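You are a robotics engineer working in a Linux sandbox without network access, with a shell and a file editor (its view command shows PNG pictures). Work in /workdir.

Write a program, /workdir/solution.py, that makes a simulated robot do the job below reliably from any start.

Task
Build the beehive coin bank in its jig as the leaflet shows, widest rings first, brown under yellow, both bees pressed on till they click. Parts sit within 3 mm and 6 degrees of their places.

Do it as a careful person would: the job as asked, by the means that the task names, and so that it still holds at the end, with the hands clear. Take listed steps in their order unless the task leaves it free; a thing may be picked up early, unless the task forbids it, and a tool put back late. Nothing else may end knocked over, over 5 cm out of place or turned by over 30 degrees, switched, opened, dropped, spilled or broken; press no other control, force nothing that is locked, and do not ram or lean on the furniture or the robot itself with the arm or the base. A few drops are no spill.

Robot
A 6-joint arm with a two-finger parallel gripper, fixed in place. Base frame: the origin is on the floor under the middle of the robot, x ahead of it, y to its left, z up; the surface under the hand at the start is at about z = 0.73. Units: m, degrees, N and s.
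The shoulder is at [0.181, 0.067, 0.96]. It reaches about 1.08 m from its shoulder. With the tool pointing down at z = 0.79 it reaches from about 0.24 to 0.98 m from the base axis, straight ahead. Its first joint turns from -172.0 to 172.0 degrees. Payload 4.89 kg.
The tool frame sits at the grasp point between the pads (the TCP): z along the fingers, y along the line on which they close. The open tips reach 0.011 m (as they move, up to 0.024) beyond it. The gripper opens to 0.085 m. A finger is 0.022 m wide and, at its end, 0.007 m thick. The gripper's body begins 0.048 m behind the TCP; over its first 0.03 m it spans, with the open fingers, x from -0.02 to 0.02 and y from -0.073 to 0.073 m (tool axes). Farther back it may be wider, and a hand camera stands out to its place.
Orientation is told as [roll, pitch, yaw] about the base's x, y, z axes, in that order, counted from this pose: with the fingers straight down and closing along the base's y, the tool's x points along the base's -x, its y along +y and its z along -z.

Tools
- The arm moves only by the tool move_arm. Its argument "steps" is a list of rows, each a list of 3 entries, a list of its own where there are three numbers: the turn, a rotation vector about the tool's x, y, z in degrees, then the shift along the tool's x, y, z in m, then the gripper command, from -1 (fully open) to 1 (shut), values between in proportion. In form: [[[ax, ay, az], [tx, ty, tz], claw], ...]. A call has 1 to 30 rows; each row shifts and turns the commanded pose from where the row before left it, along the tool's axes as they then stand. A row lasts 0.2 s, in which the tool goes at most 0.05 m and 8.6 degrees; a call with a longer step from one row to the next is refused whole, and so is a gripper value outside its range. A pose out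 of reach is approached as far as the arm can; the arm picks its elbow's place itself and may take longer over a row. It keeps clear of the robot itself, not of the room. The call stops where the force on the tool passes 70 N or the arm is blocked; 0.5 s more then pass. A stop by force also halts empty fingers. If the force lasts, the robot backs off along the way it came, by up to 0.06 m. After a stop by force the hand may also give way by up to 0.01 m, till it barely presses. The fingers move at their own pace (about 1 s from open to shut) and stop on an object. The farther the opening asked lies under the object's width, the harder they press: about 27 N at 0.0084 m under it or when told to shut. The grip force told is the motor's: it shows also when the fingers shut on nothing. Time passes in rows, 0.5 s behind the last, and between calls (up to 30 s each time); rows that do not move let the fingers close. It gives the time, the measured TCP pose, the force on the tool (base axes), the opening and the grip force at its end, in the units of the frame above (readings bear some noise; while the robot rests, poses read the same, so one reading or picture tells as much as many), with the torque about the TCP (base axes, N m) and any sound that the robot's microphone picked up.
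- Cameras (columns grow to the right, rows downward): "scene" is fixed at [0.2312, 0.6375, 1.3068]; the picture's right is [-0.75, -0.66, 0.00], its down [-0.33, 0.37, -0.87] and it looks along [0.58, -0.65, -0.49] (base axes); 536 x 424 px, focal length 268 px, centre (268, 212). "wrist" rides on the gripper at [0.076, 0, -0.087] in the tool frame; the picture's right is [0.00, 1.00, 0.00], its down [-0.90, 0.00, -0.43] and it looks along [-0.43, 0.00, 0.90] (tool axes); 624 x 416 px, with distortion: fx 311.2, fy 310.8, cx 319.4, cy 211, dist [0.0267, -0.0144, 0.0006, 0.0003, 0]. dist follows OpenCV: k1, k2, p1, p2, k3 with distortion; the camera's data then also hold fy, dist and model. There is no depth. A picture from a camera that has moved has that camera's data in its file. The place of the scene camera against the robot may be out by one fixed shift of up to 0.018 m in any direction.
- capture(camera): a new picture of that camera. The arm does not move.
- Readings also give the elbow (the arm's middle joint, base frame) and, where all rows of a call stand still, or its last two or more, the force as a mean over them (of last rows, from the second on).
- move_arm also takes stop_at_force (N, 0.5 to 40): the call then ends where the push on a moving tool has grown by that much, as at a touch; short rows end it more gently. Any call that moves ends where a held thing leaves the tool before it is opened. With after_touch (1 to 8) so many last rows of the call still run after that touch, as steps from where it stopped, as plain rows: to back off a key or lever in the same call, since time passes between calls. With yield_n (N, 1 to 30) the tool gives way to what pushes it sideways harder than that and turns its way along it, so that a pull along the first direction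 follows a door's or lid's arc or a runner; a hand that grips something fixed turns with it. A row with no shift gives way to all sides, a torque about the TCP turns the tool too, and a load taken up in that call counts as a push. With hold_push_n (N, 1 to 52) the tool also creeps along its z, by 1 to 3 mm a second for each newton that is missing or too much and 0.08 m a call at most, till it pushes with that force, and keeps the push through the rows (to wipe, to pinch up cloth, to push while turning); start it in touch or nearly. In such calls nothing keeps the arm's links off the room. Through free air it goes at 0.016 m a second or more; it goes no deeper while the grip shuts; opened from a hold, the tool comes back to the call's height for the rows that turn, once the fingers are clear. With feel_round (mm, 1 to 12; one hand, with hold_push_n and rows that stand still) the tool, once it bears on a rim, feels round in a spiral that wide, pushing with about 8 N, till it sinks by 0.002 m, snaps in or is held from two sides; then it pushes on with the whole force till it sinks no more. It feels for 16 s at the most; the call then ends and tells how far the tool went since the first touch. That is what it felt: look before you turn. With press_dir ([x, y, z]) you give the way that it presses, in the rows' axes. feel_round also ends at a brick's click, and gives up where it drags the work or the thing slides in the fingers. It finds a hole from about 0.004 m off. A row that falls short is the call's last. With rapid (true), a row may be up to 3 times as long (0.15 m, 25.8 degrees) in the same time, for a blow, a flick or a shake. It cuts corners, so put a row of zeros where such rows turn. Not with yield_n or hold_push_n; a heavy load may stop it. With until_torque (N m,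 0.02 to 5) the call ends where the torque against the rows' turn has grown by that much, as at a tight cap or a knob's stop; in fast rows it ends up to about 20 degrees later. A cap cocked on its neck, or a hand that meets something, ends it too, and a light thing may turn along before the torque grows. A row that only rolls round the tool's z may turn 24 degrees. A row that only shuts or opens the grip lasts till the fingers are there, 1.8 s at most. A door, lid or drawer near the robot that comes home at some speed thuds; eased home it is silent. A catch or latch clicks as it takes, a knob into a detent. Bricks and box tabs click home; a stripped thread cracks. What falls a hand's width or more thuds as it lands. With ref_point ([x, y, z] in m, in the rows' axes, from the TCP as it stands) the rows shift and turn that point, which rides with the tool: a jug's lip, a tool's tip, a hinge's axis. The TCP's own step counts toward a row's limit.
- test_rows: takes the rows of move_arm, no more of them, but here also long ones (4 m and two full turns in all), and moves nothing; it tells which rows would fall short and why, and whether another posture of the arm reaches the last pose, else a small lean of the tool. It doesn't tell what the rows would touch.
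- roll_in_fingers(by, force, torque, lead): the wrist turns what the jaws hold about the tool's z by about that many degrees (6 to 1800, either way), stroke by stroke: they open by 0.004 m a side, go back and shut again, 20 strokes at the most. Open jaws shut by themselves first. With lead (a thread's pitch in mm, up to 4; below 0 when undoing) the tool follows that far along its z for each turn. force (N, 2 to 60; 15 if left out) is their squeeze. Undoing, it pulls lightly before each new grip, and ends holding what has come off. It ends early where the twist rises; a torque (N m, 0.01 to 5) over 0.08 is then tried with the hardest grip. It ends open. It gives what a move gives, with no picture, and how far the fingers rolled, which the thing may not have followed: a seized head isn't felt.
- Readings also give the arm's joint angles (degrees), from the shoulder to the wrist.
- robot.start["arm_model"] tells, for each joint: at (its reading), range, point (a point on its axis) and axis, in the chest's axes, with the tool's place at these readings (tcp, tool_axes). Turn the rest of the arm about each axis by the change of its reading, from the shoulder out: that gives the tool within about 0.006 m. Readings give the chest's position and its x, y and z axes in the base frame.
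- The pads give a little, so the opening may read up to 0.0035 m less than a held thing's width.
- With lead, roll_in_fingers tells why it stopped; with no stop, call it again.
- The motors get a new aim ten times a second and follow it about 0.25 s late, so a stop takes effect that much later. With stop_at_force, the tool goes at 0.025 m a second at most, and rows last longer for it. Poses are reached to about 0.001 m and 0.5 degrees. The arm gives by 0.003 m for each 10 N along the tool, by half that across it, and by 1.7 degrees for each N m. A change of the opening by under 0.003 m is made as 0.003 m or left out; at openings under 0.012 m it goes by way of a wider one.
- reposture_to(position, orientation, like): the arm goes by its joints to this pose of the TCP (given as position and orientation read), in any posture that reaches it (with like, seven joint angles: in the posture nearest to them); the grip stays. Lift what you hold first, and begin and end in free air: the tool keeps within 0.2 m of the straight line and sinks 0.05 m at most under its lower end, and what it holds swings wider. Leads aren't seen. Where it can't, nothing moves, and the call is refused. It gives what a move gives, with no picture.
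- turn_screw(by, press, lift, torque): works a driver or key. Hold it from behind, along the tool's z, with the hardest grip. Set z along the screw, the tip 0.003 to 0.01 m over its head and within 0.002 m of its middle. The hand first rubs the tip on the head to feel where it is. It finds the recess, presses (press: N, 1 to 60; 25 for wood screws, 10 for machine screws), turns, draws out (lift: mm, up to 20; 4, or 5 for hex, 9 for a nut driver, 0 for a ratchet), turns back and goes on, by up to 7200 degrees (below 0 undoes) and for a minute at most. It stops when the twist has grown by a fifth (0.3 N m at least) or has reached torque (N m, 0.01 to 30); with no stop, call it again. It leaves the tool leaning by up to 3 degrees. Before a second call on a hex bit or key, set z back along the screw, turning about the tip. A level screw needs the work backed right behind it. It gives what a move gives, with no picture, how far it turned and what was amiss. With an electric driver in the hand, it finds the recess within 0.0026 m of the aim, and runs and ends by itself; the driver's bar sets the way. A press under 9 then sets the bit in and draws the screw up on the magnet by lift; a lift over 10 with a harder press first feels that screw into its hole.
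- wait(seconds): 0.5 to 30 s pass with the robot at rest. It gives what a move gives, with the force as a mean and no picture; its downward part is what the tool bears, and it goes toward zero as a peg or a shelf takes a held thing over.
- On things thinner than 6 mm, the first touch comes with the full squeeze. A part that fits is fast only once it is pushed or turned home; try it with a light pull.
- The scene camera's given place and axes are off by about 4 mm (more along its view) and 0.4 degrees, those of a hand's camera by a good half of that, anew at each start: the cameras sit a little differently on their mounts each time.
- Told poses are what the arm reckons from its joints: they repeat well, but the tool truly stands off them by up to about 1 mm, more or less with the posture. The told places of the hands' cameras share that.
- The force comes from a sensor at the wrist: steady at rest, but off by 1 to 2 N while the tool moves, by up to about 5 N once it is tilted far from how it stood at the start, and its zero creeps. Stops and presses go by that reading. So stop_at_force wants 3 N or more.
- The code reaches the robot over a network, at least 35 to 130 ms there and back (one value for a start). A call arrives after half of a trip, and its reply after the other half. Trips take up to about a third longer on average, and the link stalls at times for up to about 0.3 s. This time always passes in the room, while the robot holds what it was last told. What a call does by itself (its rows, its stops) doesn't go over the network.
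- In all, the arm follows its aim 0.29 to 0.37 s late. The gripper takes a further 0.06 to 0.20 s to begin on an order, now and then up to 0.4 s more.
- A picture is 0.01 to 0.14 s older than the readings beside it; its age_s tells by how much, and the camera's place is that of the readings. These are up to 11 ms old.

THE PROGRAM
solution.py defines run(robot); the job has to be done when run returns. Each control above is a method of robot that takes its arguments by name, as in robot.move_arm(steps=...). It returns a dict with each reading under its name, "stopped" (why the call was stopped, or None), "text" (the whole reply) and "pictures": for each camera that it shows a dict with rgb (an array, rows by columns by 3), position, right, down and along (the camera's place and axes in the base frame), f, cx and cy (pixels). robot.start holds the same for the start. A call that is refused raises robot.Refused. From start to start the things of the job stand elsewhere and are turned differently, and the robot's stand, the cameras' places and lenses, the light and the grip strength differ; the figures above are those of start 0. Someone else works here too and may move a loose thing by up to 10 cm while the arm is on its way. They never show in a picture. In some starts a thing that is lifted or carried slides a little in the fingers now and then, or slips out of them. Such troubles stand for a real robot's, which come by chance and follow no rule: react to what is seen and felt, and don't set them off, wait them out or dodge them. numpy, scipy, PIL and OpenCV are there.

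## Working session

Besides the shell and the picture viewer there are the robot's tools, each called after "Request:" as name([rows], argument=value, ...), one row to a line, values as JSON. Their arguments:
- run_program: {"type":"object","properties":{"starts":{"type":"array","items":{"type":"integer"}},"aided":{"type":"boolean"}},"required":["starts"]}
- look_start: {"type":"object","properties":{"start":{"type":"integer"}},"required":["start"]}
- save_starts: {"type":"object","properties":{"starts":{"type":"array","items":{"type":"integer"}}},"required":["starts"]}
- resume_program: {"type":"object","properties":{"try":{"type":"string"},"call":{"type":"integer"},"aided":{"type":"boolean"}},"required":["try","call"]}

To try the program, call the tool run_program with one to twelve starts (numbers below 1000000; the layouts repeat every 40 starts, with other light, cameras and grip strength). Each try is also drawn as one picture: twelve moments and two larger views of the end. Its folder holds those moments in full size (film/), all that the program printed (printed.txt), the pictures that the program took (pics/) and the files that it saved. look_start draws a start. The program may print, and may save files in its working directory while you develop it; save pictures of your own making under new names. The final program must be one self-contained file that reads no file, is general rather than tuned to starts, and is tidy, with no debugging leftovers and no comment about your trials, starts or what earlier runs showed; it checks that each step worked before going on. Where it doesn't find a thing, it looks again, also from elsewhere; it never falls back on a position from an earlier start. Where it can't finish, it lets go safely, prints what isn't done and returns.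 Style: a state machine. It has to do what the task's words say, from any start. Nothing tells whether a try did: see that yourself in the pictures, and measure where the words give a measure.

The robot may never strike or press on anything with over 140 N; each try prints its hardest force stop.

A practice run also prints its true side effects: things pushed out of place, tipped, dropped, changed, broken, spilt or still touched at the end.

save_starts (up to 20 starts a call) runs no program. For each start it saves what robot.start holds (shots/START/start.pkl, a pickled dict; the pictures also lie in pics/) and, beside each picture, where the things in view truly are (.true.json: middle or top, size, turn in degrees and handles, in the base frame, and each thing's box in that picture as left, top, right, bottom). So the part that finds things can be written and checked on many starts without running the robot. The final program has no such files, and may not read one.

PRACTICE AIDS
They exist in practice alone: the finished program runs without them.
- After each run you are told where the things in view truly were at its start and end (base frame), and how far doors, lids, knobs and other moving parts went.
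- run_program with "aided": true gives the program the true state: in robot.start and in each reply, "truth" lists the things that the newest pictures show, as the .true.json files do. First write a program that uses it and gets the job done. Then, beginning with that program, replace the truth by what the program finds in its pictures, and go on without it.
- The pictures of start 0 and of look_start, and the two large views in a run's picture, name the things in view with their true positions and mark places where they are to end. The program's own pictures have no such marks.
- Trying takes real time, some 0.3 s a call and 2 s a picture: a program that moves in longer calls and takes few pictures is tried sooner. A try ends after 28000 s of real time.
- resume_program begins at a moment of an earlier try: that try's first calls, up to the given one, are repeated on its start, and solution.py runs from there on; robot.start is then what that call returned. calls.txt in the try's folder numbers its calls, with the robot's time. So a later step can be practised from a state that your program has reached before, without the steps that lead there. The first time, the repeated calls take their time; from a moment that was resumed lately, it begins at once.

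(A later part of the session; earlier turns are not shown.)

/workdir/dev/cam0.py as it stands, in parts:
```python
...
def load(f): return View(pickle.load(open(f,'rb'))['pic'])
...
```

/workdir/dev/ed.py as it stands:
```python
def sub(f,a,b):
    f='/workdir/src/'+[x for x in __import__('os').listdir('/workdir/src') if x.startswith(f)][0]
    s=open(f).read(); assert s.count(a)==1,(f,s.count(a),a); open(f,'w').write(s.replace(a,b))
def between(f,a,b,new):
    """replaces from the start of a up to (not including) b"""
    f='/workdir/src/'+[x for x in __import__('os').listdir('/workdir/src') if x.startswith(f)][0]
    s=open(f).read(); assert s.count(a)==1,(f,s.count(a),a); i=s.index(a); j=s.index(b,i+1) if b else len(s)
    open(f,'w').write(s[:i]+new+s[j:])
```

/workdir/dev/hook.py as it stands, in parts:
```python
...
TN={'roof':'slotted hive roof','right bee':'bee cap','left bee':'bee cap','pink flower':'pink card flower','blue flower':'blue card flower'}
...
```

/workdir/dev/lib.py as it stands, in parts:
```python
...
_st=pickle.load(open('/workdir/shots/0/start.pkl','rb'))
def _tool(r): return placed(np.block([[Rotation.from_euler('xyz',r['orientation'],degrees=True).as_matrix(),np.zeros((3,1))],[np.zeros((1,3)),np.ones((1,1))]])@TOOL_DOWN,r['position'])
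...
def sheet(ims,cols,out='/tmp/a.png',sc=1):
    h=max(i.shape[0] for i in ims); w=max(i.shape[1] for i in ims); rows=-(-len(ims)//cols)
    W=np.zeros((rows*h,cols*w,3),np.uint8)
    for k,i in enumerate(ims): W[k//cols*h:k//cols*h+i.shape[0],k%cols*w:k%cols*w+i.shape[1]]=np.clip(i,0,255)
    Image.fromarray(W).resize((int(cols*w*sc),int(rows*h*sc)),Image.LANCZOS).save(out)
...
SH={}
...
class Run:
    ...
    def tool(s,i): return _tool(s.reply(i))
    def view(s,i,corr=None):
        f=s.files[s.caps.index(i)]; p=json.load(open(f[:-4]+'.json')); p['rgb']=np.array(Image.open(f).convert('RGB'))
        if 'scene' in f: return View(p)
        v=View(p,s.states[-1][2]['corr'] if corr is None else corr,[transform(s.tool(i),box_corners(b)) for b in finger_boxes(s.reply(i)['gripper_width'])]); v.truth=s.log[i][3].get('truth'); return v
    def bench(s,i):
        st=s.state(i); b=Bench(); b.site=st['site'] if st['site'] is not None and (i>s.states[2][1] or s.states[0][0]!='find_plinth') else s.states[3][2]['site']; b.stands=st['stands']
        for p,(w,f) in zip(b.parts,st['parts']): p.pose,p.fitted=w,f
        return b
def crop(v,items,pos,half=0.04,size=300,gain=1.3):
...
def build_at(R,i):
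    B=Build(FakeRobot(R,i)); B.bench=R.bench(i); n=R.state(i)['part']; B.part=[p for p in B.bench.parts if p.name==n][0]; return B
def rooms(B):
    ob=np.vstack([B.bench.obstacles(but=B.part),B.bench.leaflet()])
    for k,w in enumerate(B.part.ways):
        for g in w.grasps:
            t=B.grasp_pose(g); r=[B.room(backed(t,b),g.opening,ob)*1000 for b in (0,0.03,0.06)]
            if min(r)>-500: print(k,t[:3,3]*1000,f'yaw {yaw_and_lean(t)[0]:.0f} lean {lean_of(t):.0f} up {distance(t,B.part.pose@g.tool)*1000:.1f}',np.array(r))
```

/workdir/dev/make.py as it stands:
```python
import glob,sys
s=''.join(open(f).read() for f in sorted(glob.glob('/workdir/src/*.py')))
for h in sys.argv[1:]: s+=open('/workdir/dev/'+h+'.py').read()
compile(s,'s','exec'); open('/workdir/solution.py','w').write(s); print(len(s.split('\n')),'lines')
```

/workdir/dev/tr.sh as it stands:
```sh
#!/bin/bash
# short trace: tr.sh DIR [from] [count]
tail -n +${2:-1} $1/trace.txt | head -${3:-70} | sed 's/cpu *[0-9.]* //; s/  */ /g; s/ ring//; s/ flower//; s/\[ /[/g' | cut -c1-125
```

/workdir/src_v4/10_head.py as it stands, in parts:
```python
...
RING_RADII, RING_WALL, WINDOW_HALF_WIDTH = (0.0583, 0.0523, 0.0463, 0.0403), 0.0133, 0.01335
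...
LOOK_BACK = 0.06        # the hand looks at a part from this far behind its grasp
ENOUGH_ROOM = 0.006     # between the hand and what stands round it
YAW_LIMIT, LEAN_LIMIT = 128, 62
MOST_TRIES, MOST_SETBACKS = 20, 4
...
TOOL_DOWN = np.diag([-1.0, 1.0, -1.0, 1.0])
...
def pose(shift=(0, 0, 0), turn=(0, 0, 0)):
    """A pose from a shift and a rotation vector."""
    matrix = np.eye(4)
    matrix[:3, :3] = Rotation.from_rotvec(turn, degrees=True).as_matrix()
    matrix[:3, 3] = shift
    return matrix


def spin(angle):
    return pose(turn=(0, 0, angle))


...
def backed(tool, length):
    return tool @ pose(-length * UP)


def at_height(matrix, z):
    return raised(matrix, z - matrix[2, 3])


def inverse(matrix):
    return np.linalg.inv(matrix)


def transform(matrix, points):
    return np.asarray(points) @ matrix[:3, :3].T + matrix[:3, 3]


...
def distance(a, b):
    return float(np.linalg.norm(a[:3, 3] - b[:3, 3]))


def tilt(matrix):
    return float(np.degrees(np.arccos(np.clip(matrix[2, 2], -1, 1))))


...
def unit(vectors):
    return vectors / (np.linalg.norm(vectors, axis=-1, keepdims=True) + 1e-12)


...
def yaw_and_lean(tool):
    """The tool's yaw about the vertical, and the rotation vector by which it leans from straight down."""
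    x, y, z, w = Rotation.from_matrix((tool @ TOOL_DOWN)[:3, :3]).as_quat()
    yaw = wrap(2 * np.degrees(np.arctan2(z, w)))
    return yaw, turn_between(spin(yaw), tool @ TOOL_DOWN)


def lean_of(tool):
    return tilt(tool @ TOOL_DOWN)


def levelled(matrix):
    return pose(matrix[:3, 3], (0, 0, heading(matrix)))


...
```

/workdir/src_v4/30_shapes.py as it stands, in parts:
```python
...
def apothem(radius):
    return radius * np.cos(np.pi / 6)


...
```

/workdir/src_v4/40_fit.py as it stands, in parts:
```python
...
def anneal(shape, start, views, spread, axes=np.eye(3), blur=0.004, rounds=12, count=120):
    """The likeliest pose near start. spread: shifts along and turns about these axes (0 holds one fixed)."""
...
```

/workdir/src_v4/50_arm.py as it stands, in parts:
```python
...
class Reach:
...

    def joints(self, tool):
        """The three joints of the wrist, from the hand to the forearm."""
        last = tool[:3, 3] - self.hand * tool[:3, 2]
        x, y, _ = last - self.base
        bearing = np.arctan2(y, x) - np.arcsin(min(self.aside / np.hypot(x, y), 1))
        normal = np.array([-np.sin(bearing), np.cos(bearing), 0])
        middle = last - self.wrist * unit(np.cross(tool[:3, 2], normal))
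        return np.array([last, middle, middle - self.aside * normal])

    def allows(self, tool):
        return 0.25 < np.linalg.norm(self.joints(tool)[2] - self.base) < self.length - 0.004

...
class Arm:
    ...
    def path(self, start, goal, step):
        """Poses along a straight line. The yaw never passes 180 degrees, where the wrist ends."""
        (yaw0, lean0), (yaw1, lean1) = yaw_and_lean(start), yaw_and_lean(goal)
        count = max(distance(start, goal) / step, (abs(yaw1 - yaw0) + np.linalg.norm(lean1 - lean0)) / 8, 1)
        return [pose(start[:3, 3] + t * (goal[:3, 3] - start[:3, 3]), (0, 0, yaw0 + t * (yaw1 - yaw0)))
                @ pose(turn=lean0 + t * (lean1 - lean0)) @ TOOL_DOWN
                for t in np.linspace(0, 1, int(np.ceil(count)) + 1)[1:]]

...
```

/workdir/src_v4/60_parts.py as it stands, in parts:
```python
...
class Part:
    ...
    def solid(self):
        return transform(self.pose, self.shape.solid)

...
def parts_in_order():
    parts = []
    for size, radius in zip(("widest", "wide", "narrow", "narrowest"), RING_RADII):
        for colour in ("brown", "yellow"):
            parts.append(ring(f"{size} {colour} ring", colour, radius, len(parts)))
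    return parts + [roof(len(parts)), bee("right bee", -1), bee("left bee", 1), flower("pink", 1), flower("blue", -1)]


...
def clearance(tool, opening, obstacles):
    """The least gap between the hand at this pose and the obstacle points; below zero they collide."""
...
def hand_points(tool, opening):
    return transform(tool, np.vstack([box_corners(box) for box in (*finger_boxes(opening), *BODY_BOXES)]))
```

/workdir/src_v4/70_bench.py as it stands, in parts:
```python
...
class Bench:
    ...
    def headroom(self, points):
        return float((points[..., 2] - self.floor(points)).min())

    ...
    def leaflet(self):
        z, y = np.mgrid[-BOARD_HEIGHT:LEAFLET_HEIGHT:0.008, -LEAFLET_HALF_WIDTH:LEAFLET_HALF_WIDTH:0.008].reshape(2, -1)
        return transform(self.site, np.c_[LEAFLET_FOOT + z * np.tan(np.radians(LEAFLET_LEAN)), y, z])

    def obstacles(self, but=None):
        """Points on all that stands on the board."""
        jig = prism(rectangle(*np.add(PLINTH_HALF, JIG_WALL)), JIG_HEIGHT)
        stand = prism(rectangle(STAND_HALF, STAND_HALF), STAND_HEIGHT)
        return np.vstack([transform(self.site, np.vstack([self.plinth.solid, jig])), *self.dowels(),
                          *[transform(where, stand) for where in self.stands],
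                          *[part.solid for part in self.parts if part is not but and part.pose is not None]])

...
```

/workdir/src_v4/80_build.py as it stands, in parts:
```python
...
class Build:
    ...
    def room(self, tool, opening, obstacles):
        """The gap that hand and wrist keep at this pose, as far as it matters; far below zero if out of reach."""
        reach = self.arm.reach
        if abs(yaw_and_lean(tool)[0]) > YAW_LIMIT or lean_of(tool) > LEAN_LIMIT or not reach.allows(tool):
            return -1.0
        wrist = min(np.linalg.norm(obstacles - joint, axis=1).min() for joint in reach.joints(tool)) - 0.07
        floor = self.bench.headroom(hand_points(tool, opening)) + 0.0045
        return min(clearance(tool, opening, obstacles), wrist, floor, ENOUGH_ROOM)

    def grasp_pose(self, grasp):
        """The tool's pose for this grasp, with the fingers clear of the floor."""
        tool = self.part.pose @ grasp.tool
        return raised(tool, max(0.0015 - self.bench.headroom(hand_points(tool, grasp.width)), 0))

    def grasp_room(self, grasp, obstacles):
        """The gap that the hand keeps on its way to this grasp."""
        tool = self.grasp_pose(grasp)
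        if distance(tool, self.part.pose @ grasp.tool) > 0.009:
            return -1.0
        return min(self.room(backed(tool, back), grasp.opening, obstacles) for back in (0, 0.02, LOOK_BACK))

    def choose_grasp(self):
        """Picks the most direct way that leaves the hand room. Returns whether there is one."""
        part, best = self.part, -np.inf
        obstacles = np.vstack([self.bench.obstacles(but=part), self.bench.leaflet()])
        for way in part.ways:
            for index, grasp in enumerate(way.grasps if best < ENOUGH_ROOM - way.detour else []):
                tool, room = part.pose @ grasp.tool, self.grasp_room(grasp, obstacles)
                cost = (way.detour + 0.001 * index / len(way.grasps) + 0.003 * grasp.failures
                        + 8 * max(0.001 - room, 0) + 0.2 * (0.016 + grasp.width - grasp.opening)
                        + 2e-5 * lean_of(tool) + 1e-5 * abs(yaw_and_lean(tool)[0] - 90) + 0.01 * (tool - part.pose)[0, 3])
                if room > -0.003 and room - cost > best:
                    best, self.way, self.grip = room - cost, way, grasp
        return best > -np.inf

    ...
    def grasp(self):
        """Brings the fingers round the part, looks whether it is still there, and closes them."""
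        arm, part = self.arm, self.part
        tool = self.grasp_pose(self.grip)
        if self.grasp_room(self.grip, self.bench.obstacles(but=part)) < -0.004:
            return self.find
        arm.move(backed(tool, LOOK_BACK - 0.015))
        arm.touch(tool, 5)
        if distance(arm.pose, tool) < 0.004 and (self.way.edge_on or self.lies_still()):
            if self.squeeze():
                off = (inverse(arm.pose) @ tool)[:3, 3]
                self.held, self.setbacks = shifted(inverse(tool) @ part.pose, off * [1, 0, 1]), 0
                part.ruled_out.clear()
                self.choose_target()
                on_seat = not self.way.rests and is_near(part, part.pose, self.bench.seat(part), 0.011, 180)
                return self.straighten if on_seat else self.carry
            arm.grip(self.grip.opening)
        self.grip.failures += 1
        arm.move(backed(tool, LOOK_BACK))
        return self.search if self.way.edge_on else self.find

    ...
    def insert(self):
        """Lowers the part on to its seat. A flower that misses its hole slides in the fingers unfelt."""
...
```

Request:
run_program(starts=[2,6,13,17], aided=true)

```text
start 2: the program ran to its end; ended at 783 s after 373 calls; force stops 0; side effects: none; picture: runs/029_start2/film.png
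truly, at the start (base frame, m): widest brown ring middle [0.835, -0.333, 0.756], turned -90.0 degrees; widest yellow ring middle [0.835, 0.233, 0.756], turned -90.0 degrees; wide brown ring middle [0.898, 0.122, 0.756], turned -90.0 degrees; wide yellow ring middle [0.898, -0.222, 0.756], turned -90.0 degrees; narrow brown ring middle [0.75, -0.222, 0.756], turned -90.0 degrees; narrow yellow ring middle [0.75, 0.122, 0.756], turned -90.0 degrees; narrowest brown ring middle [0.69, 0.233, 0.756], turned -90.0 degrees; narrowest yellow ring middle [0.69, -0.333, 0.756], turned -90.0 degrees; slotted hive roof middle [0.672, -0.05, 0.756], turned -90.0 degrees; pink card flower middle [0.905, -0.095, 0.776], turned -90.0 degrees; blue card flower middle [0.905, -0.005, 0.776], turned -90.0 degrees; bee cap middle [0.672, 0.032, 0.763], turned -90.0 degrees
truly, at the end (base frame, m): widest brown ring middle [0.791, -0.051, 0.774], turned 90.0 degrees; widest yellow ring middle [0.79, -0.049, 0.786], turned -90.0 degrees; wide brown ring middle [0.791, -0.051, 0.798], turned -90.0 degrees; wide yellow ring middle [0.791, -0.051, 0.81], turned -90.0 degrees; narrow brown ring middle [0.791, -0.051, 0.822], turned -90.0 degrees; narrow yellow ring middle [0.791, -0.051, 0.834], turned 90.0 degrees; narrowest brown ring middle [0.79, -0.051, 0.846], turned -90.0 degrees; narrowest yellow ring middle [0.79, -0.05, 0.858], turned -90.0 degrees; slotted hive roof middle [0.79, -0.05, 0.87], turned -90.0 degrees; pink card flower middle [0.905, -0.095, 0.776], turned -90.0 degrees; blue card flower middle [0.905, -0.005, 0.776], turned -90.0 degrees; bee cap middle [0.672, 0.032, 0.763], turned -90.0 degrees; hive plinth middle [0.79, -0.05, 0.82], turned -90.0 degrees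; beehive board middle [0.79, -0.05, 0.747], turned -90.0 degrees; beehive leaflet middle [1.061, -0.069, 0.863], turned -90.0 degrees
widest brown ring fin gra fin fin gra car rec ver sea fin gra car ali ins ver nex
widest yellow ring fin gra car rec ver sea fin gra car ali ins ver nex
wide brown ring fin gra car rec ver sea fin gra car ali ins ver nex
wide yellow ring fin gra car rec ver nex
narrow brown ring fin gra car rec ver sea fin gra car ali ins ver nex
narrow yellow ring fin gra car rec ver sea fin sea fin gra car lay fin fin gra car ali ins ver nex
narrowest brown ring fin gra car rec ver sea fin gra car ali ins ver nex
narrowest yellow ring fin gra car rec ver sea fin gra car lay fin fin gra car ali ins ver nex
roof fin gra car rec ver nex
last:  None ['right bee']

start 6: the program ran to its end; ended at 424 s after 176 calls; force stops 0; side effects: none; picture: runs/029_start6/film.png
truly, at the start (base frame, m): widest brown ring middle [0.885, -0.233, 0.756], turned -90.0 degrees; widest yellow ring middle [0.885, 0.333, 0.756], turned -90.0 degrees; wide brown ring middle [0.948, 0.222, 0.756], turned -90.0 degrees; wide yellow ring middle [0.948, -0.122, 0.756], turned -90.0 degrees; narrow brown ring middle [0.8, -0.122, 0.756], turned -90.0 degrees; narrow yellow ring middle [0.8, 0.222, 0.756], turned -90.0 degrees; narrowest brown ring middle [0.74, 0.333, 0.756], turned -90.0 degrees; narrowest yellow ring middle [0.74, -0.233, 0.756], turned -90.0 degrees; slotted hive roof middle [0.722, 0.05, 0.756], turned -90.0 degrees; pink card flower middle [0.955, 0.005, 0.776], turned -90.0 degrees; blue card flower middle [0.955, 0.095, 0.776], turned -90.0 degrees; bee cap middle [0.722, 0.132, 0.763], turned -90.0 degrees; bee cap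 middle [0.722, -0.032, 0.763], turned -90.0 degrees
truly, at the end (base frame, m): widest brown ring middle [0.775, -0.003, 0.773], turned -50.0 degrees; widest yellow ring middle [0.885, 0.333, 0.756], turned -90.0 degrees; wide brown ring middle [0.948, 0.222, 0.756], turned -90.0 degrees; wide yellow ring middle [0.948, -0.122, 0.756], turned -90.0 degrees; narrow brown ring middle [0.8, -0.122, 0.756], turned -90.0 degrees; narrow yellow ring middle [0.8, 0.222, 0.756], turned -90.0 degrees; narrowest brown ring middle [0.74, 0.333, 0.756], turned -90.0 degrees; narrowest yellow ring middle [0.74, -0.233, 0.756], turned -90.0 degrees; slotted hive roof middle [0.721, 0.051, 0.756], turned -91.0 degrees; pink card flower middle [0.955, 0.005, 0.776], turned -90.0 degrees; blue card flower middle [0.955, 0.095, 0.776], turned -90.0 degrees; bee cap middle [0.722, 0.132, 0.763], turned -90.0 degrees; bee cap middle [0.719, -0.034, 0.763], turned -90.0 degrees; hive plinth middle [0.84, 0.05, 0.82], turned -90.0 degrees; beehive board middle [0.84, 0.05, 0.747], turned -90.0 degrees
last: fin gra car rec ver sea fin gra fin sea fin sea fin sea fin sea fin sea fin sea fin sea fin sea fin sea fin sea fin sea fin sea fin sea fin sea fin sea fin sea fin sea fin sea fin sea fin fin the widest brown ring could not be fitted ['widest brown ring']

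start 13: the program ran to its end; ended at 531 s after 295 calls; force stops 0; side effects: none; picture: runs/029_start13/film.png
truly, at the start (base frame, m): widest brown ring middle [0.735, -0.233, 0.756], turned -90.0 degrees; widest yellow ring middle [0.735, 0.333, 0.756], turned -90.0 degrees; wide brown ring middle [0.798, 0.222, 0.756], turned -90.0 degrees; wide yellow ring middle [0.798, -0.122, 0.756], turned -90.0 degrees; narrow brown ring middle [0.65, -0.122, 0.756], turned -90.0 degrees; narrow yellow ring middle [0.65, 0.222, 0.756], turned -90.0 degrees; narrowest brown ring middle [0.59, 0.333, 0.756], turned -90.0 degrees; narrowest yellow ring middle [0.59, -0.233, 0.756], turned -90.0 degrees; slotted hive roof middle [0.572, 0.05, 0.756], turned -90.0 degrees; pink card flower middle [0.805, 0.005, 0.776], turned -90.0 degrees; blue card flower middle [0.805, 0.095, 0.776], turned -90.0 degrees; bee cap middle [0.572, 0.132, 0.763], turned -90.0 degrees; bee cap middle [0.572, -0.032, 0.763], turned -90.0 degrees; hive plinth middle [0.69, 0.05, 0.82], turned -90.0 degrees; beehive board middle [0.69, 0.05, 0.747], turned -90.0 degrees
truly, at the end (base frame, m): widest brown ring middle [0.69, 0.05, 0.774], turned -90.0 degrees; widest yellow ring middle [0.69, 0.049, 0.786], turned -90.0 degrees; wide brown ring middle [0.69, 0.049, 0.798], turned -90.0 degrees; wide yellow ring middle [0.69, 0.05, 0.81], turned 89.0 degrees; narrow brown ring middle [0.69, 0.05, 0.822], turned -91.0 degrees; narrow yellow ring middle [0.689, 0.05, 0.834], turned -90.0 degrees; narrowest brown ring middle [0.689, 0.051, 0.846], turned -90.0 degrees; narrowest yellow ring middle [0.69, 0.051, 0.858], turned -89.0 degrees; slotted hive roof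 middle [0.69, 0.05, 0.87], turned -90.0 degrees; pink card flower middle [0.805, 0.005, 0.776], turned -90.0 degrees; blue card flower middle [0.805, 0.095, 0.776], turned -90.0 degrees; bee cap middle [0.572, 0.132, 0.763], turned -90.0 degrees; bee cap middle [0.572, -0.032, 0.763], turned -90.0 degrees; hive plinth middle [0.69, 0.05, 0.82], turned -90.0 degrees; beehive board middle [0.69, 0.05, 0.747], turned -90.0 degrees; beehive leaflet middle [0.955, 0.05, 0.863], turned -90.0 degrees
widest brown ring fin gra car rec ver sea fin gra car ali ins ver nex
widest yellow ring fin gra car rec ver sea fin gra car ali ins ver nex
wide brown ring fin gra car rec ver nex
wide yellow ring fin gra car rec ver sea fin gra car ali ins ver nex
narrow brown ring fin gra car rec ver sea fin gra car ali ins ver nex
narrow yellow ring fin gra car rec ver sea fin gra car ali ins ver nex
narrowest brown ring fin gra car rec ver sea fin gra car ali ins ver nex
narrowest yellow ring fin gra car rec ver nex
roof fin gra car rec ver nex
last:  None ['right bee']

start 17: the program ran to its end; ended at 608 s after 336 calls; force stops 0; side effects: none; picture: runs/029_start17/film.png
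truly, at the start (base frame, m): widest brown ring middle [0.785, -0.233, 0.756], turned -90.0 degrees; widest yellow ring middle [0.785, 0.333, 0.756], turned -90.0 degrees; wide brown ring middle [0.848, 0.222, 0.756], turned -90.0 degrees; wide yellow ring middle [0.848, -0.122, 0.756], turned -90.0 degrees; narrow brown ring middle [0.7, -0.122, 0.756], turned -90.0 degrees; narrow yellow ring middle [0.7, 0.222, 0.756], turned -90.0 degrees; narrowest brown ring middle [0.64, 0.333, 0.756], turned -90.0 degrees; narrowest yellow ring middle [0.64, -0.233, 0.756], turned -90.0 degrees; slotted hive roof middle [0.622, 0.05, 0.756], turned -90.0 degrees; pink card flower middle [0.855, 0.005, 0.776], turned -90.0 degrees; blue card flower middle [0.855, 0.095, 0.776], turned -90.0 degrees; bee cap middle [0.622, 0.132, 0.763], turned -90.0 degrees; bee cap middle [0.622, -0.032, 0.763], turned -90.0 degrees
truly, at the end (base frame, m): widest brown ring middle [0.74, 0.049, 0.774], turned -90.0 degrees; widest yellow ring middle [0.741, 0.049, 0.786], turned -90.0 degrees; wide brown ring middle [0.741, 0.05, 0.798], turned -90.0 degrees; wide yellow ring middle [0.741, 0.05, 0.81], turned -90.0 degrees; narrow brown ring middle [0.74, 0.05, 0.822], turned -90.0 degrees; narrow yellow ring middle [0.741, 0.051, 0.834], turned -91.0 degrees; narrowest brown ring middle [0.74, 0.051, 0.846], turned -91.0 degrees; narrowest yellow ring middle [0.74, 0.05, 0.858], turned -90.0 degrees; slotted hive roof middle [0.74, 0.051, 0.87], turned -90.0 degrees; pink card flower middle [0.855, 0.005, 0.776], turned -90.0 degrees; blue card flower middle [0.855, 0.095, 0.776], turned -90.0 degrees; bee cap middle [0.622, 0.132, 0.763], turned -90.0 degrees; bee cap middle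 [0.622, -0.032, 0.763], turned -90.0 degrees; hive plinth middle [0.74, 0.05, 0.82], turned -90.0 degrees; beehive board middle [0.74, 0.05, 0.747], turned -90.0 degrees; beehive leaflet middle [1.011, 0.033, 0.863], turned -89.0 degrees
widest brown ring fin gra car rec ver sea fin gra car ali ins ver nex
widest yellow ring fin gra car rec ver nex
wide brown ring fin gra car rec ver sea fin gra car lay fin gra car ali ins ver nex
wide yellow ring fin gra car rec ver nex
narrow brown ring fin gra car rec ver sea fin gra car lay fin gra car ali ins ver nex
narrow yellow ring fin gra car rec ver sea fin gra car lay fin fin gra car ali ins ver nex
narrowest brown ring fin gra car rec ver sea fin gra car ali ins ver nex
narrowest yellow ring fin gra car rec ver nex
roof fin gra car rec ver sea fin gra car ali ins ver nex
last:  None ['right bee']
```

```bash
cd /workdir && dev/tr.sh runs/029_start6 1 32; cat > /tmp/t1.py <<'EOF'
exec(open('/workdir/dev/lib.py').read())
R=Run('/workdir/runs/029_start6')
ids=[i for i in R.caps if 'find:' in R.log[i][1] or 'grasp' in R.log[i][1] or 'search' in R.log[i][1]]
print([(i,R.log[i][1][:6]) for i in ids[:16]])
for i in ids[:14]:
    t=[t for t in R.log[i][3].get('truth',[]) if t['name']=='widest brown ring']
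    print(i,t and (t[0]['centre'],t[0]['tilt'],t[0]['yaw']))
sheet([R.view(i).image*1.2 for i in ids[2:8]],3,sc=0.8)
EOF
python3 /tmp/t1.py
```

```text
 1 0.0 find_plinth: w85.1 f0.0 
 12 23.7 calibrate: w0.0 f23.1 site [840. 50.5 749.4] 0.13 mount [1.3 0.2 0.3] [0.7 -0.6 -3.6] 
 16 32.6 feel_height: w0.0 f22.8 site [840. 50.5 749.9] 0.13 mount [1.3 0.4 -0.1] [0.7 -0.6 -3.5] 
 16 32.6 survey: w0.0 f22.8 + + + + + + + + + + + + + 
 16 32.6 next_part: w0.0 f22.8 
 19 63.6 find:widest brown w28.8 f0.0 err [0.3 0.2 -0.1] yaw 0.0 tilt 0.0/0 
 23 69.7 grasp:widest brown w12.8 f16.5 held [-0.7 -43.8 26. ] 
 24 74.7 carry:widest brown w10.8 f0.0 held [-0.7 -43.8 26. ] 
 28 79.8 recover:widest brown w22.9 f0.0 
 30 81.0 verify:widest brown w22.9 f0.1 
 37 95.6 search:widest brown w84.7 f0.1 err [0.4 0.2 -0.5] yaw 0.1 tilt 6.8/7 
 41 109.5 find:widest brown w20.0 f0.1 err [0.1 0. -0.4] yaw 0.0 tilt 6.4/7 
 41 109.5 grasp:widest brown w20.0 f0.1 
 41 109.5 find:widest brown w20.0 f0.1 err [0.1 0. -0.4] yaw 0.0 tilt 6.4/7 
 48 127.7 search:widest brown w85.1 f0.1 err [0.3 0.4 -0.5] yaw 0.1 tilt 6.9/7 
 48 127.7 find:widest brown w85.1 f0.1 err [0.3 0.4 -0.5] yaw 0.1 tilt 6.9/7 
 55 143.8 search:widest brown w85.1 f0.0 err [0.4 0.1 -0.6] yaw 0.1 tilt 6.4/7 
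 55 143.8 find:widest brown w85.1 f0.0 err [0.4 0.1 -0.6] yaw 0.1 tilt 6.4/7 
 62 160.0 search:widest brown w85.1 f0.1 err [0.1 0.4 -0.3] yaw 0.1 tilt 6.5/7 
 62 160.0 find:widest brown w85.1 f0.1 err [0.1 0.4 -0.3] yaw 0.1 tilt 6.5/7 
 69 176.2 search:widest brown w85.1 f0.1 err [0.3 0.2 -0.5] yaw 0.1 tilt 6.6/7 
 69 176.2 find:widest brown w85.1 f0.1 err [0.3 0.2 -0.5] yaw 0.1 tilt 6.6/7 
 76 192.3 search:widest brown w85.1 f0.1 err [0.4 0.1 -0.6] yaw 0.1 tilt 6.5/7 
 76 192.3 find:widest brown w85.1 f0.1 err [0.4 0.1 -0.6] yaw 0.1 tilt 6.5/7 
 83 208.5 search:widest brown w85.1 f0.1 err [0.3 0.2 -0.7] yaw 0.1 tilt 6.6/7 
 83 208.5 find:widest brown w85.1 f0.1 err [0.3 0.2 -0.7] yaw 0.1 tilt 6.6/7 
 90 224.6 search:widest brown w85.1 f0.0 err [0.2 0.3 -0.4] yaw 0.1 tilt 6.5/7 
 90 224.6 find:widest brown w85.1 f0.0 err [0.2 0.3 -0.4] yaw 0.1 tilt 6.5/7 
 97 240.9 search:widest brown w85.1 f0.0 err [0.3 0.3 -0.5] yaw 0.1 tilt 6.8/7 
 97 240.9 find:widest brown w85.1 f0.0 err [0.3 0.3 -0.5] yaw 0.1 tilt 6.8/7 
 104 257.0 search:widest brown w85.1 f0.1 err [0.2 0.3 -0.5] yaw 0.1 tilt 6.6/7 
 104 257.0 find:widest brown w85.1 f0.1 err [0.2 0.3 -0.5] yaw 0.1 tilt 6.6/7 
[(18, 'find:w'), (21, 'grasp:'), (32, 'search'), (34, 'search'), (36, 'search'), (40, 'find:w'), (43, 'search'), (45, 'search'), (47, 'search'), (50, 'search'), (52, 'search'), (54, 'search'), (57, 'search'), (59, 'search'), (61, 'search'), (64, 'search')]
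18 ([0.885, -0.233, 0.756], 0, -90.0)
21 ([0.885, -0.233, 0.756], 0, -90.0)
32 ([0.775, -0.003, 0.773], 7, -50.0)
34 ([0.775, -0.003, 0.773], 7, -50.0)
36 ([0.775, -0.003, 0.773], 7, -50.0)
40 ([0.775, -0.003, 0.773], 7, -50.0)
43 ([0.775, -0.003, 0.773], 7, -50.0)
45 ([0.775, -0.003, 0.773], 7, -50.0)
47 ([0.775, -0.003, 0.773], 7, -50.0)
50 ([0.775, -0.003, 0.773], 7, -50.0)
52 ([0.775, -0.003, 0.773], 7, -50.0)
54 ([0.775, -0.003, 0.773], 7, -50.0)
57 ([0.775, -0.003, 0.773], 7, -50.0)
59 ([0.775, -0.003, 0.773], 7, -50.0)
```

View /tmp/a.png

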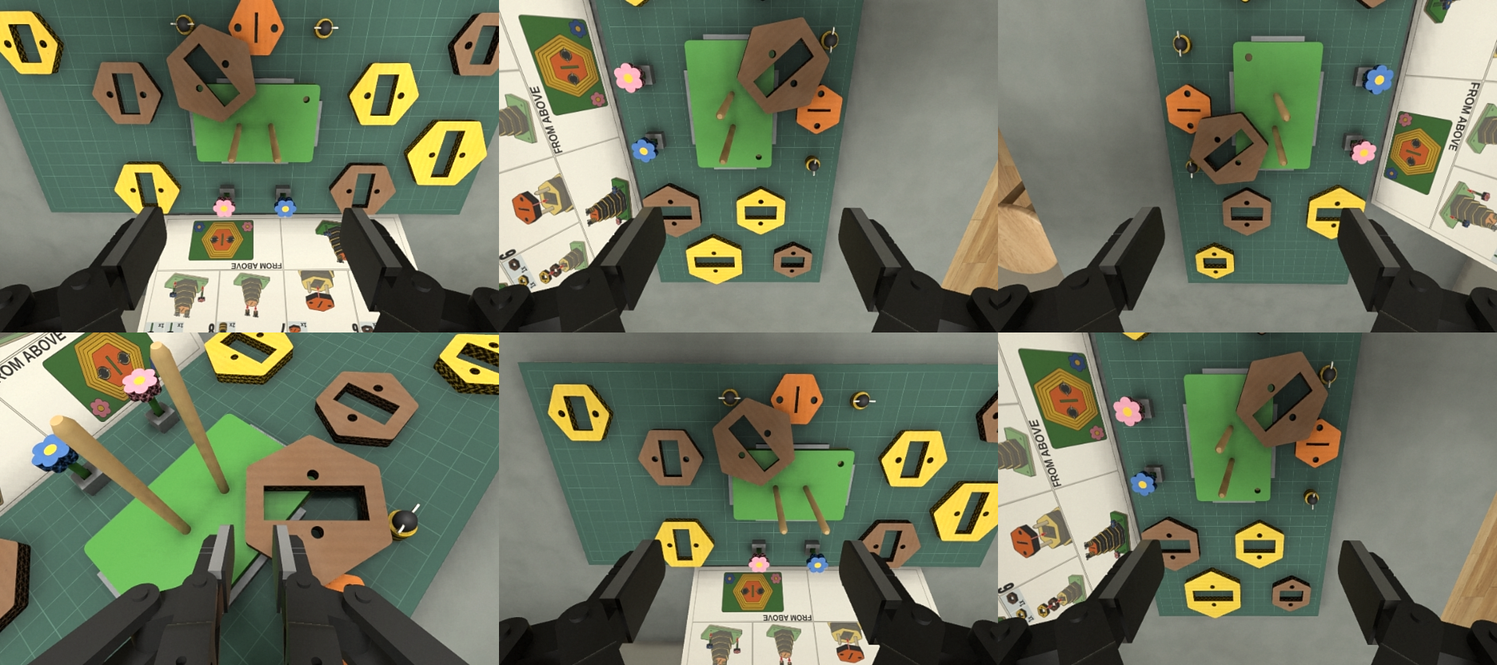

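```bash
cd /workdir && cat > /tmp/t1.py <<'EOF'
exec(open('/workdir/dev/lib.py').read())
R=Run('/workdir/runs/029_start6')
for i in (38,43):
    B=build_at(R,i); print(B.part.pose[:3,3],B.choose_grasp())
    ob=np.vstack([B.bench.obstacles(but=B.part),B.bench.leaflet()])
    for k,w in enumerate(B.part.ways):
        for g in w.grasps:
            t=B.grasp_pose(g); r=[B.room(backed(t,b),g.opening,ob)*1000 for b in (0,0.02,0.06)]
            if min(r)>-12 or k<2 and min(r)>-500: print(k,t[:3,3]*1000,f'op {g.opening*1000:.0f} yaw {yaw_and_lean(t)[0]:.0f} lean {lean_of(t):.0f} up {distance(t,B.part.pose@g.tool)*1000:.1f}',np.array(r), 'clr',clearance(t,g.opening,ob)*1000)
EOF
python3 /tmp/t1.py
```

```text
[ 0.78 -0.    0.77] True
0 [739.83 -31.22 787.95] op 29 yaw -50 lean 7 up 0.0 [-3.87  5.46  6.  ] clr -3.8660120539116236
0 [806.23  25.43 796.28] op 29 yaw -50 lean 7 up 0.0 [-13.14 -12.48   2.71] clr -13.142298386889891
0 [739.83 -31.22 787.95] op 20 yaw -50 lean 7 up 0.0 [-3.74  5.75  6.  ] clr -3.7409786947006847
0 [806.23  25.43 796.28] op 20 yaw -50 lean 7 up 0.0 [-13.14 -12.48   2.72] clr -13.142298386889891
1 [733.75 -24.09 787.96] op 29 yaw 128 lean 49 up 0.0 [-3.45  1.25  6.  ] clr -3.454529144681192
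1 [733.75 -24.09 787.96] op 29 yaw -52 lean 49 up 0.0 [-3.45  1.25  6.  ] clr -3.454529144681414
1 [745.76 -38.36 789.29] op 29 yaw -47 lean 41 up 0.0 [-3.45  6.    6.  ] clr -3.454529144681192
1 [800.14  32.56 796.29] op 29 yaw 128 lean 49 up 0.0 [0.05 6.   6.  ] clr 0.04644482022515134
1 [800.14  32.56 796.29] op 29 yaw -52 lean 49 up 0.0 [-3.51  6.    6.  ] clr -3.5053784203748215
1 [812.15  18.29 797.62] op 29 yaw -47 lean 41 up 0.0 [-8.61 -3.54  4.92] clr -8.612546539110296
1 [733.75 -24.09 787.96] op 20 yaw 128 lean 49 up 0.0 [-3.33  2.59  6.  ] clr -3.329495785470253
1 [733.75 -24.09 787.96] op 20 yaw -52 lean 49 up 0.0 [-3.33  2.59  6.  ] clr -3.329495785470364
1 [745.76 -38.36 789.29] op 20 yaw -47 lean 41 up 0.0 [-3.33  6.    6.  ] clr -3.329495785470253
1 [800.14  32.56 796.29] op 20 yaw 128 lean 49 up 0.0 [2.15 6.   6.  ] clr 2.1509747884285515
1 [800.14  32.56 796.29] op 20 yaw -52 lean 49 up 0.0 [-3.51  6.    6.  ] clr -3.5053784203748215
1 [812.15  18.29 797.62] op 20 yaw -47 lean 41 up 0.0 [-8.64 -2.38  6.  ] clr -8.64422173984801
[ 0.78 -0.    0.77] False
0 [739.61 -31.24 788.57] op 29 yaw -50 lean 6 up 0.0 [-3.52  6.    6.  ] clr -3.518534018101479
0 [806.17  25.36 795.9 ] op 29 yaw -50 lean 6 up 0.0 [-13.76 -13.31   1.87] clr -13.755164050726007
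0 [739.61 -31.24 788.57] op 20 yaw -50 lean 6 up 0.0 [-3.39  6.    6.  ] clr -3.3893596413803113
0 [806.17  25.36 795.9 ] op 20 yaw -50 lean 6 up 0.0 [-13.76 -13.31   2.92] clr -13.755164050726007
1 [733.53 -24.1  788.56] op 29 yaw -52 lean 49 up 0.0 [-3.16  1.79  6.  ] clr -3.1561874975218305
1 [745.53 -38.38 789.93] op 29 yaw -48 lean 41 up 0.0 [-3.16  6.    6.  ] clr -3.1561874975218305
1 [800.09  32.5  795.89] op 29 yaw -52 lean 49 up 0.0 [-3.97  5.71  6.  ] clr -3.973272961442592
1 [812.09  18.22 797.27] op 29 yaw -48 lean 41 up 0.0 [-8.5  -3.53  4.66] clr -8.50144331563401
1 [733.53 -24.1  788.56] op 20 yaw -52 lean 49 up 0.0 [-3.03  2.83  6.  ] clr -3.027013120800774
1 [745.53 -38.38 789.93] op 20 yaw -48 lean 41 up 0.0 [-3.03  6.    6.  ] clr -3.027013120800663
1 [800.09  32.5  795.89] op 20 yaw -52 lean 49 up 0.0 [-3.97  5.71  6.  ] clr -3.973272961442592
1 [812.09  18.22 797.27] op 20 yaw -48 lean 41 up 0.0 [-8.9  -2.89  6.  ] clr -8.902374966030962
```

```bash
cd /workdir && cat dev/ed.py && cat > /tmp/t1.py <<'EOF'
exec(open('/workdir/dev/lib.py').read())
m=_st['arm_model']; print(m['range'],m['at'])
import glob
rows=[]
for d in glob.glob('/workdir/runs/02[6-9]*'):
    try: log=pickle.load(open(d+'/log.pkl','rb'))
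    except Exception: continue
    for e in log:
        r=e[3]
        if 'joint angles' in r:
            t=_tool(r); y,l=yaw_and_lean(t); q=r['joint angles']
            rows.append((y,lean_of(t),q[0],q[4],q[5],q[6],np.degrees(np.arctan2(t[1,3],t[0,3]))))
a=np.array(rows); print(a.min(0),a.max(0))
res=a[:,5]-(a[:,2]-a[:,0]); print('q7-(q1-yaw)',res.min(),res.max(), 'q1-bearing',(a[:,2]-a[:,6]).min(),(a[:,2]-a[:,6]).max())
k=np.argsort(-abs(res))[:400:60]; print(np.c_[a[k],res[k]])
EOF
python3 /tmp/t1.py
```

```text
def sub(f,a,b):
    f='/workdir/src/'+[x for x in __import__('os').listdir('/workdir/src') if x.startswith(f)][0]
    s=open(f).read(); assert s.count(a)==1,(f,s.count(a),a); open(f,'w').write(s.replace(a,b))
def between(f,a,b,new):
    """replaces from the start of a up to (not including) b"""
    f='/workdir/src/'+[x for x in __import__('os').listdir('/workdir/src') if x.startswith(f)][0]
    s=open(f).read(); assert s.count(a)==1,(f,s.count(a),a); i=s.index(a); j=s.index(b,i+1) if b else len(s)
    open(f,'w').write(s[:i]+new+s[j:])
[[-170.0, 170.0], [-95.0, 112.0], [0.0, 0.0], [2.0, 164.0], [-66.0, 273.0], [-170.0, 170.0], [-175.0, 175.0]] [-61.11, 12.86, 0.0, 92.79, 105.62, 89.89, -61.17]
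[ -93.59    0.    -40.2    35.2    36.   -139.5   -26.73] [127.87  56.24  31.1  202.3  135.9  111.7   30.76]
q7-(q1-yaw) -12.80588706935633 12.40631307981846 q1-bearing -29.524690558715864 4.8122166204346435
[[ -89.01   50.4   -37.6    61.2    53.1    38.6   -16.27  -12.81]
 [  97.43   51.42  -10.8    36.7   113.2   -97.9    -7.09   10.33]
 [  89.88   45.     -7.9   144.7   134.5  -101.1    -9.96   -3.32]
 [ -59.82   25.      7.    140.2   112.9    64.7     9.46   -2.12]
 [  33.29   25.74  -12.    185.2    83.    -43.8     4.9     1.49]
 [  34.03    4.2   -20.3   131.7    88.9   -54.2    -7.42    0.13]
 [  90.4     0.32   -6.9   112.9    90.1   -97.4     3.69   -0.1 ]]
```

```bash
cd /workdir && cat > /tmp/e.py <<'EOF'
import sys; sys.path.insert(0,'/workdir/dev')
from ed import *
sub('10','YAW_LIMIT, LEAN_LIMIT = 128, 62','TWIST_LIMIT, LEAN_LIMIT = 152, 62')
between('50','''    def joints(self, tool):''','''    def allows(self, tool):''','''    def bearing(self, tool):
        """The angle of the arm's first joint."""
        x, y, _ = tool[:3, 3] - self.hand * tool[:3, 2] - self.base
        return float(np.degrees(np.arctan2(y, x) - np.arcsin(min(self.aside / np.hypot(x, y), 1))))

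    def joints(self, tool):
        """The three joints of the wrist, from the hand to the forearm."""
        last, normal = tool[:3, 3] - self.hand * tool[:3, 2], spin(self.bearing(tool))[:3, 1]
        middle = last - self.wrist * unit(np.cross(tool[:3, 2], normal))
        return np.array([last, middle, middle - self.aside * normal])

    def spare_angle(self, tool):
        """How much farther the tool may twist and lean."""
        yaw = yaw_and_lean(tool)[0]
        return min(TWIST_LIMIT - max(abs(yaw), abs(yaw - self.bearing(tool))), LEAN_LIMIT - lean_of(tool))

''')
between('80','''        reach = self.arm.reach
        if abs(yaw''','''    def grasp_pose''','''        reach = self.arm.reach
        play = 0.002 * reach.spare_angle(tool)
        if play < -0.01 or not reach.allows(tool):
            return -1.0
        wrist = min(np.linalg.norm(obstacles - joint, axis=1).min() for joint in reach.joints(tool)) - 0.07
        floor = self.bench.headroom(hand_points(tool, opening)) + 0.0045
        return min(clearance(tool, opening, obstacles), wrist, floor, play, ENOUGH_ROOM)

''')
sub('80','''        """The gap that the hand keeps on its way to this grasp."""''','''        """The gap that the hand keeps on its way to this grasp. Its last stretch is felt, and may be tighter."""''')
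sub('80','''        return min(self.room(backed(tool, back), grasp.opening, obstacles) for back in (0, 0.02, LOOK_BACK))''',
'''        rooms = [self.room(backed(tool, back), grasp.opening, obstacles) for back in (LOOK_BACK, 0.02, 0)]
        return min(*rooms, 2.5 * rooms[0])''')
sub('80','''+ 8 * max(0.001 - room, 0) + 0.2''','''+ 8 * (1 + grasp.failures) * max(0.001 - room, 0) + 0.2''')
sub('80','if room > -0.003 and room','if room > -0.007 and room')
sub('80','self.bench.obstacles(but=part)) < -0.004:','self.bench.obstacles(but=part)) < -0.009:')
EOF
python3 /tmp/e.py; cat > /tmp/mc.py <<'EOF'
exec(open('/workdir/dev/lib.py').read())
from collections import Counter
rng=np.random.default_rng(int(sys.argv[1])); C=Counter(); bad=[]
Rs=[Run('/workdir/runs/029_start%d'%k) for k in (2,13,17)]
t0=time.time()
while time.time()-t0<float(sys.argv[2]):
    R=Rs[rng.integers(3)]; k=int(rng.integers(9)); name=parts_in_order()[k].name
    i=[s[1] for s in R.states if s[0]=='find' and s[2]['part']==name][0]
    B=build_at(R,i+1); p=B.part; b=B.bench
    if p.name!=name: continue
    u=rng.uniform(0.3,1.1); xy=p.pose[:2,3]*(1-u)+b.site[:2,3]*u+rng.normal(0,0.025,2); yaw=rng.normal(0,35)
    P=pose((*xy,0),(0,0,yaw)); ob=b.obstacles(but=p); loc=transform(inverse(P),ob)
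    rad=np.linalg.norm(p.shape.solid[:,:2],axis=1).max(); hx=np.max([loc[:,:2]@[np.cos(a),np.sin(a)] for a in np.arange(6)*np.pi/3],axis=0)<apothem(rad)
    win=(abs(loc[:,0])<apothem(rad)-RING_WALL)&(abs(loc[:,1])<WINDOW_HALF_WIDTH)&(k<8)
    z=max(ob[hx&~win,2].max(initial=0),0.75); fl=b.floor(np.r_[xy,0])
    if z>max(0.7695,fl+0.002): continue
    p.pose=at_height(P,z); ok=B.choose_grasp()
    room=B.grasp_room(B.grip,np.vstack([ob,b.leaflet()])) if ok else -1
    key=(p.ways.index(B.way) if ok else -1,'ok' if room>0.001 else 'tight' if room>-0.003 else 'last' if ok else 'none'); C[key]+=1
    if room<-0.003: print(name,(p.pose[:3,3]-b.site[:3,3])*1000,round(yaw),key,round(room*1000,1))
print(sorted(C.items()))
EOF
(python3 /tmp/mc.py 1 150 > /tmp/m1.txt &  python3 /tmp/mc.py 2 150 > /tmp/m2.txt; wait); cat /tmp/m1.txt /tmp/m2.txt | tail -40
```

```text
[((0, 'ok'), 98), ((1, 'ok'), 7), ((2, 'ok'), 5)]
wide brown ring [-0.86  2.16 42.  ] 70 (1, 'last') -3.3
[((0, 'ok'), 102), ((1, 'last'), 1), ((1, 'ok'), 3), ((2, 'ok'), 3)]
```

```bash
cd /workdir && cat dev/resume.py; python3 dev/resume.py runs/029_start6 'search:widest brown ring' 0; python3 dev/make.py hook state x4
```

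```text
import pickle,sys
d,(sn,pn)=sys.argv[1],sys.argv[2].split(':'); k=int(sys.argv[3]) if len(sys.argv)>3 else 0
S=[(n,i,b) for n,i,b in pickle.load(open(d+'/states.pkl','rb')) if n==sn and (pickle.loads(b)['part'] or '').startswith(pn)]
n,i,b=S[k]; L=pickle.load(open(d+'/log.pkl','rb'))
claw=[e[2]['steps'][-1][2] for e in L[:i] if e[0]=='move_arm'][-1]
open('/workdir/dev/state.py','w').write(f"\nSTATE=({n!r},{b!r},{claw})\n")
j=max(k for k in range(i) if L[k][0]=='move_arm'); C=[l.split() for l in open(d+'/calls.txt')]
c=min((c for c in C if c[3]=='move_arm'),key=lambda c:abs(float(c[1])-L[j][3]['clock'])); print('call',int(c[0])+i-1-j)
call 31
1494 lines
```

Request:
resume_program(try="runs/029_start6", call=31, aided=true)

```text
start 6: the program ran to its end; ended at 155 s after 38 calls; force stops 0; side effects: none; picture: runs/030_start6/film.png
truly, at the start (base frame, m): widest brown ring middle [0.885, -0.233, 0.756], turned -90.0 degrees; widest yellow ring middle [0.885, 0.333, 0.756], turned -90.0 degrees; wide brown ring middle [0.948, 0.222, 0.756], turned -90.0 degrees; wide yellow ring middle [0.948, -0.122, 0.756], turned -90.0 degrees; narrow brown ring middle [0.8, -0.122, 0.756], turned -90.0 degrees; narrow yellow ring middle [0.8, 0.222, 0.756], turned -90.0 degrees; narrowest brown ring middle [0.74, 0.333, 0.756], turned -90.0 degrees; narrowest yellow ring middle [0.74, -0.233, 0.756], turned -90.0 degrees; slotted hive roof middle [0.722, 0.05, 0.756], turned -90.0 degrees; pink card flower middle [0.955, 0.005, 0.776], turned -90.0 degrees; blue card flower middle [0.955, 0.095, 0.776], turned -90.0 degrees; bee cap middle [0.722, 0.132, 0.763], turned -90.0 degrees; bee cap middle [0.722, -0.032, 0.763], turned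 -90.0 degrees
truly, at the end (base frame, m): widest brown ring middle [0.839, 0.05, 0.774], turned -90.0 degrees; widest yellow ring middle [0.885, 0.333, 0.756], turned -90.0 degrees; wide brown ring middle [0.948, 0.222, 0.756], turned -90.0 degrees; wide yellow ring middle [0.948, -0.122, 0.756], turned -90.0 degrees; narrow brown ring middle [0.8, -0.122, 0.756], turned -90.0 degrees; narrow yellow ring middle [0.8, 0.222, 0.756], turned -90.0 degrees; narrowest brown ring middle [0.74, 0.333, 0.756], turned -90.0 degrees; narrowest yellow ring middle [0.74, -0.233, 0.756], turned -90.0 degrees; slotted hive roof middle [0.721, 0.051, 0.756], turned -91.0 degrees; pink card flower middle [0.955, 0.005, 0.776], turned -90.0 degrees; blue card flower middle [0.955, 0.095, 0.776], turned -90.0 degrees; bee cap middle [0.722, 0.132, 0.763], turned -90.0 degrees; bee cap middle [0.719, -0.034, 0.763], turned -90.0 degrees; hive plinth middle [0.84, 0.05, 0.82], turned -90.0 degrees; beehive board middle [0.84, 0.05, 0.747], turned -90.0 degrees; beehive leaflet middle [1.109, 0.097, 0.863], turned -89.0 degrees
widest brown ring sea fin gra car lay fin gra car ali ins ver nex
last:  None ['widest yellow ring']
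```

```bash
cd /workdir && cat > /tmp/t1.py <<'EOF'
exec(open('/workdir/dev/lib.py').read())
ims=[]
for d in ('028_start12','028_start39','028_start1','027_start1','027_start39'):
    try: R=Run('/workdir/runs/'+d)
    except Exception as e: print(d,e); continue
    for k,(n,i,st) in enumerate(R.states[:-1]):
        if n=='align' and 'flower' in st['part'] and lean_of(R.tool(i))>10:
            v=R.view(i); sh=SH[TN] if 0 else SH[st['part'].replace(' ',' card ')]
            t=[t for t in v.truth if t['name']==st['part'].replace(' ',' card ')]
            if not t: continue
            t=t[0]; tool=R.tool(i); ex=tool@st['held']; ax=levelled(tool@TOOL_DOWN)[:3,:3]
            w1,s1=anneal(sh,ex,[v],(0,0,0.004,0,0,0),blur=0.002)
            w2,s2=anneal(sh,w1,[v],(0.001,0.001,0.002,2,2,0),ax,blur=0.002)
            e=lambda w:(transform(w,sh.middle)-t['centre'])@ax*1000
            print(d,i,'tilt',t['tilt'],'z only',e(w1),round(s1,2),'rich',e(w2),f'{tilt(w2):.1f}',round(s2,2),'tip moved',(w2[:3,3]-w1[:3,3])@ax*1000, R.states[k+2][0])
            ims+= [crop(v,[(sh,w)],transform(w1,[0,0,0.012]),0.022,250) for w in (w1,w2)]
print(t)
sheet(ims[:24],6)
EOF
python3 /tmp/t1.py
```

```text
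028_start12 244 tilt 1 z only [ 2.47 -0.05 -1.52] 0.77 rich [ 2.57 -0.08 -1.62] 0.4 0.77 tip moved [ 0.01  0.1  -0.1 ] recover
028_start12 250 tilt 1 z only [ 1.55 -0.39 -0.51] 0.77 rich [ 0.98 -0.04 -0.33] 1.5 0.78 tip moved [-1.12  0.6   0.19] recover
028_start12 256 tilt 2 z only [ 1.07 -0.6  -0.44] 0.77 rich [ 0.96 -0.72 -0.38] 0.6 0.78 tip moved [-0.24 -0.32  0.06] recover
028_start12 262 tilt 3 z only [ 0.41  0.15 -0.54] 0.66 rich [ 1.07  0.82 -0.43] 1.5 0.69 tip moved [1.22 0.9  0.12] recover
028_start12 268 tilt 6 z only [-1.07 -0.5   0.17] 0.49 rich [-1.22 -0.23  0.38] 2.2 0.52 tip moved [-0.01  1.23  0.23] recover
028_start39 234 tilt 0 z only [ 2.07 -0.07 -0.58] 0.77 rich [ 2.97 -0.14 -0.96] 0.8 0.79 tip moved [ 1.28 -0.31 -0.38] recover
028_start39 240 tilt 0 z only [ 1.73 -0.15  0.21] 0.76 rich [ 2.1  -0.14  0.1 ] 0.3 0.77 tip moved [ 0.47  0.08 -0.11] verify
028_start1 284 tilt 2 z only [-2.02 -0.94  1.39] 0.57 rich [-2.    0.73  0.98] 3.0 0.74 tip moved [-0.49  0.38 -0.38] verify
028_start1 351 tilt 1 z only [ 1.97 -0.53 -0.9 ] 0.74 rich [ 2.65 -0.41 -1.15] 0.7 0.76 tip moved [ 1.15  0.01 -0.25] verify
027_start39 235 tilt 74 z only [168.43 -34.79  40.13] 0.22 rich [167.86 -35.21  39.95] 1.5 0.24 tip moved [-0.82  0.11 -0.17] verify
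027_start39 258 tilt 74 z only [166.28 -34.1   41.62] 0.22 rich [166.11 -34.62  42.66] 1.5 0.23 tip moved [ 0.3  -0.03  1.05] verify
027_start39 281 tilt 1 z only [ 1.83 -0.63 -0.34] 0.74 rich [ 2.09 -0.24 -0.37] 0.8 0.76 tip moved [ 0.51  0.34 -0.03] verify
{'name': 'pink card flower', 'centre': [0.755, 0.119, 0.805], 'size': [0.031, 0.031, 0.052], 'yaw': 136.0, 'tilt': 1, 'foot_top_z': [0.779, 0.831]}
```

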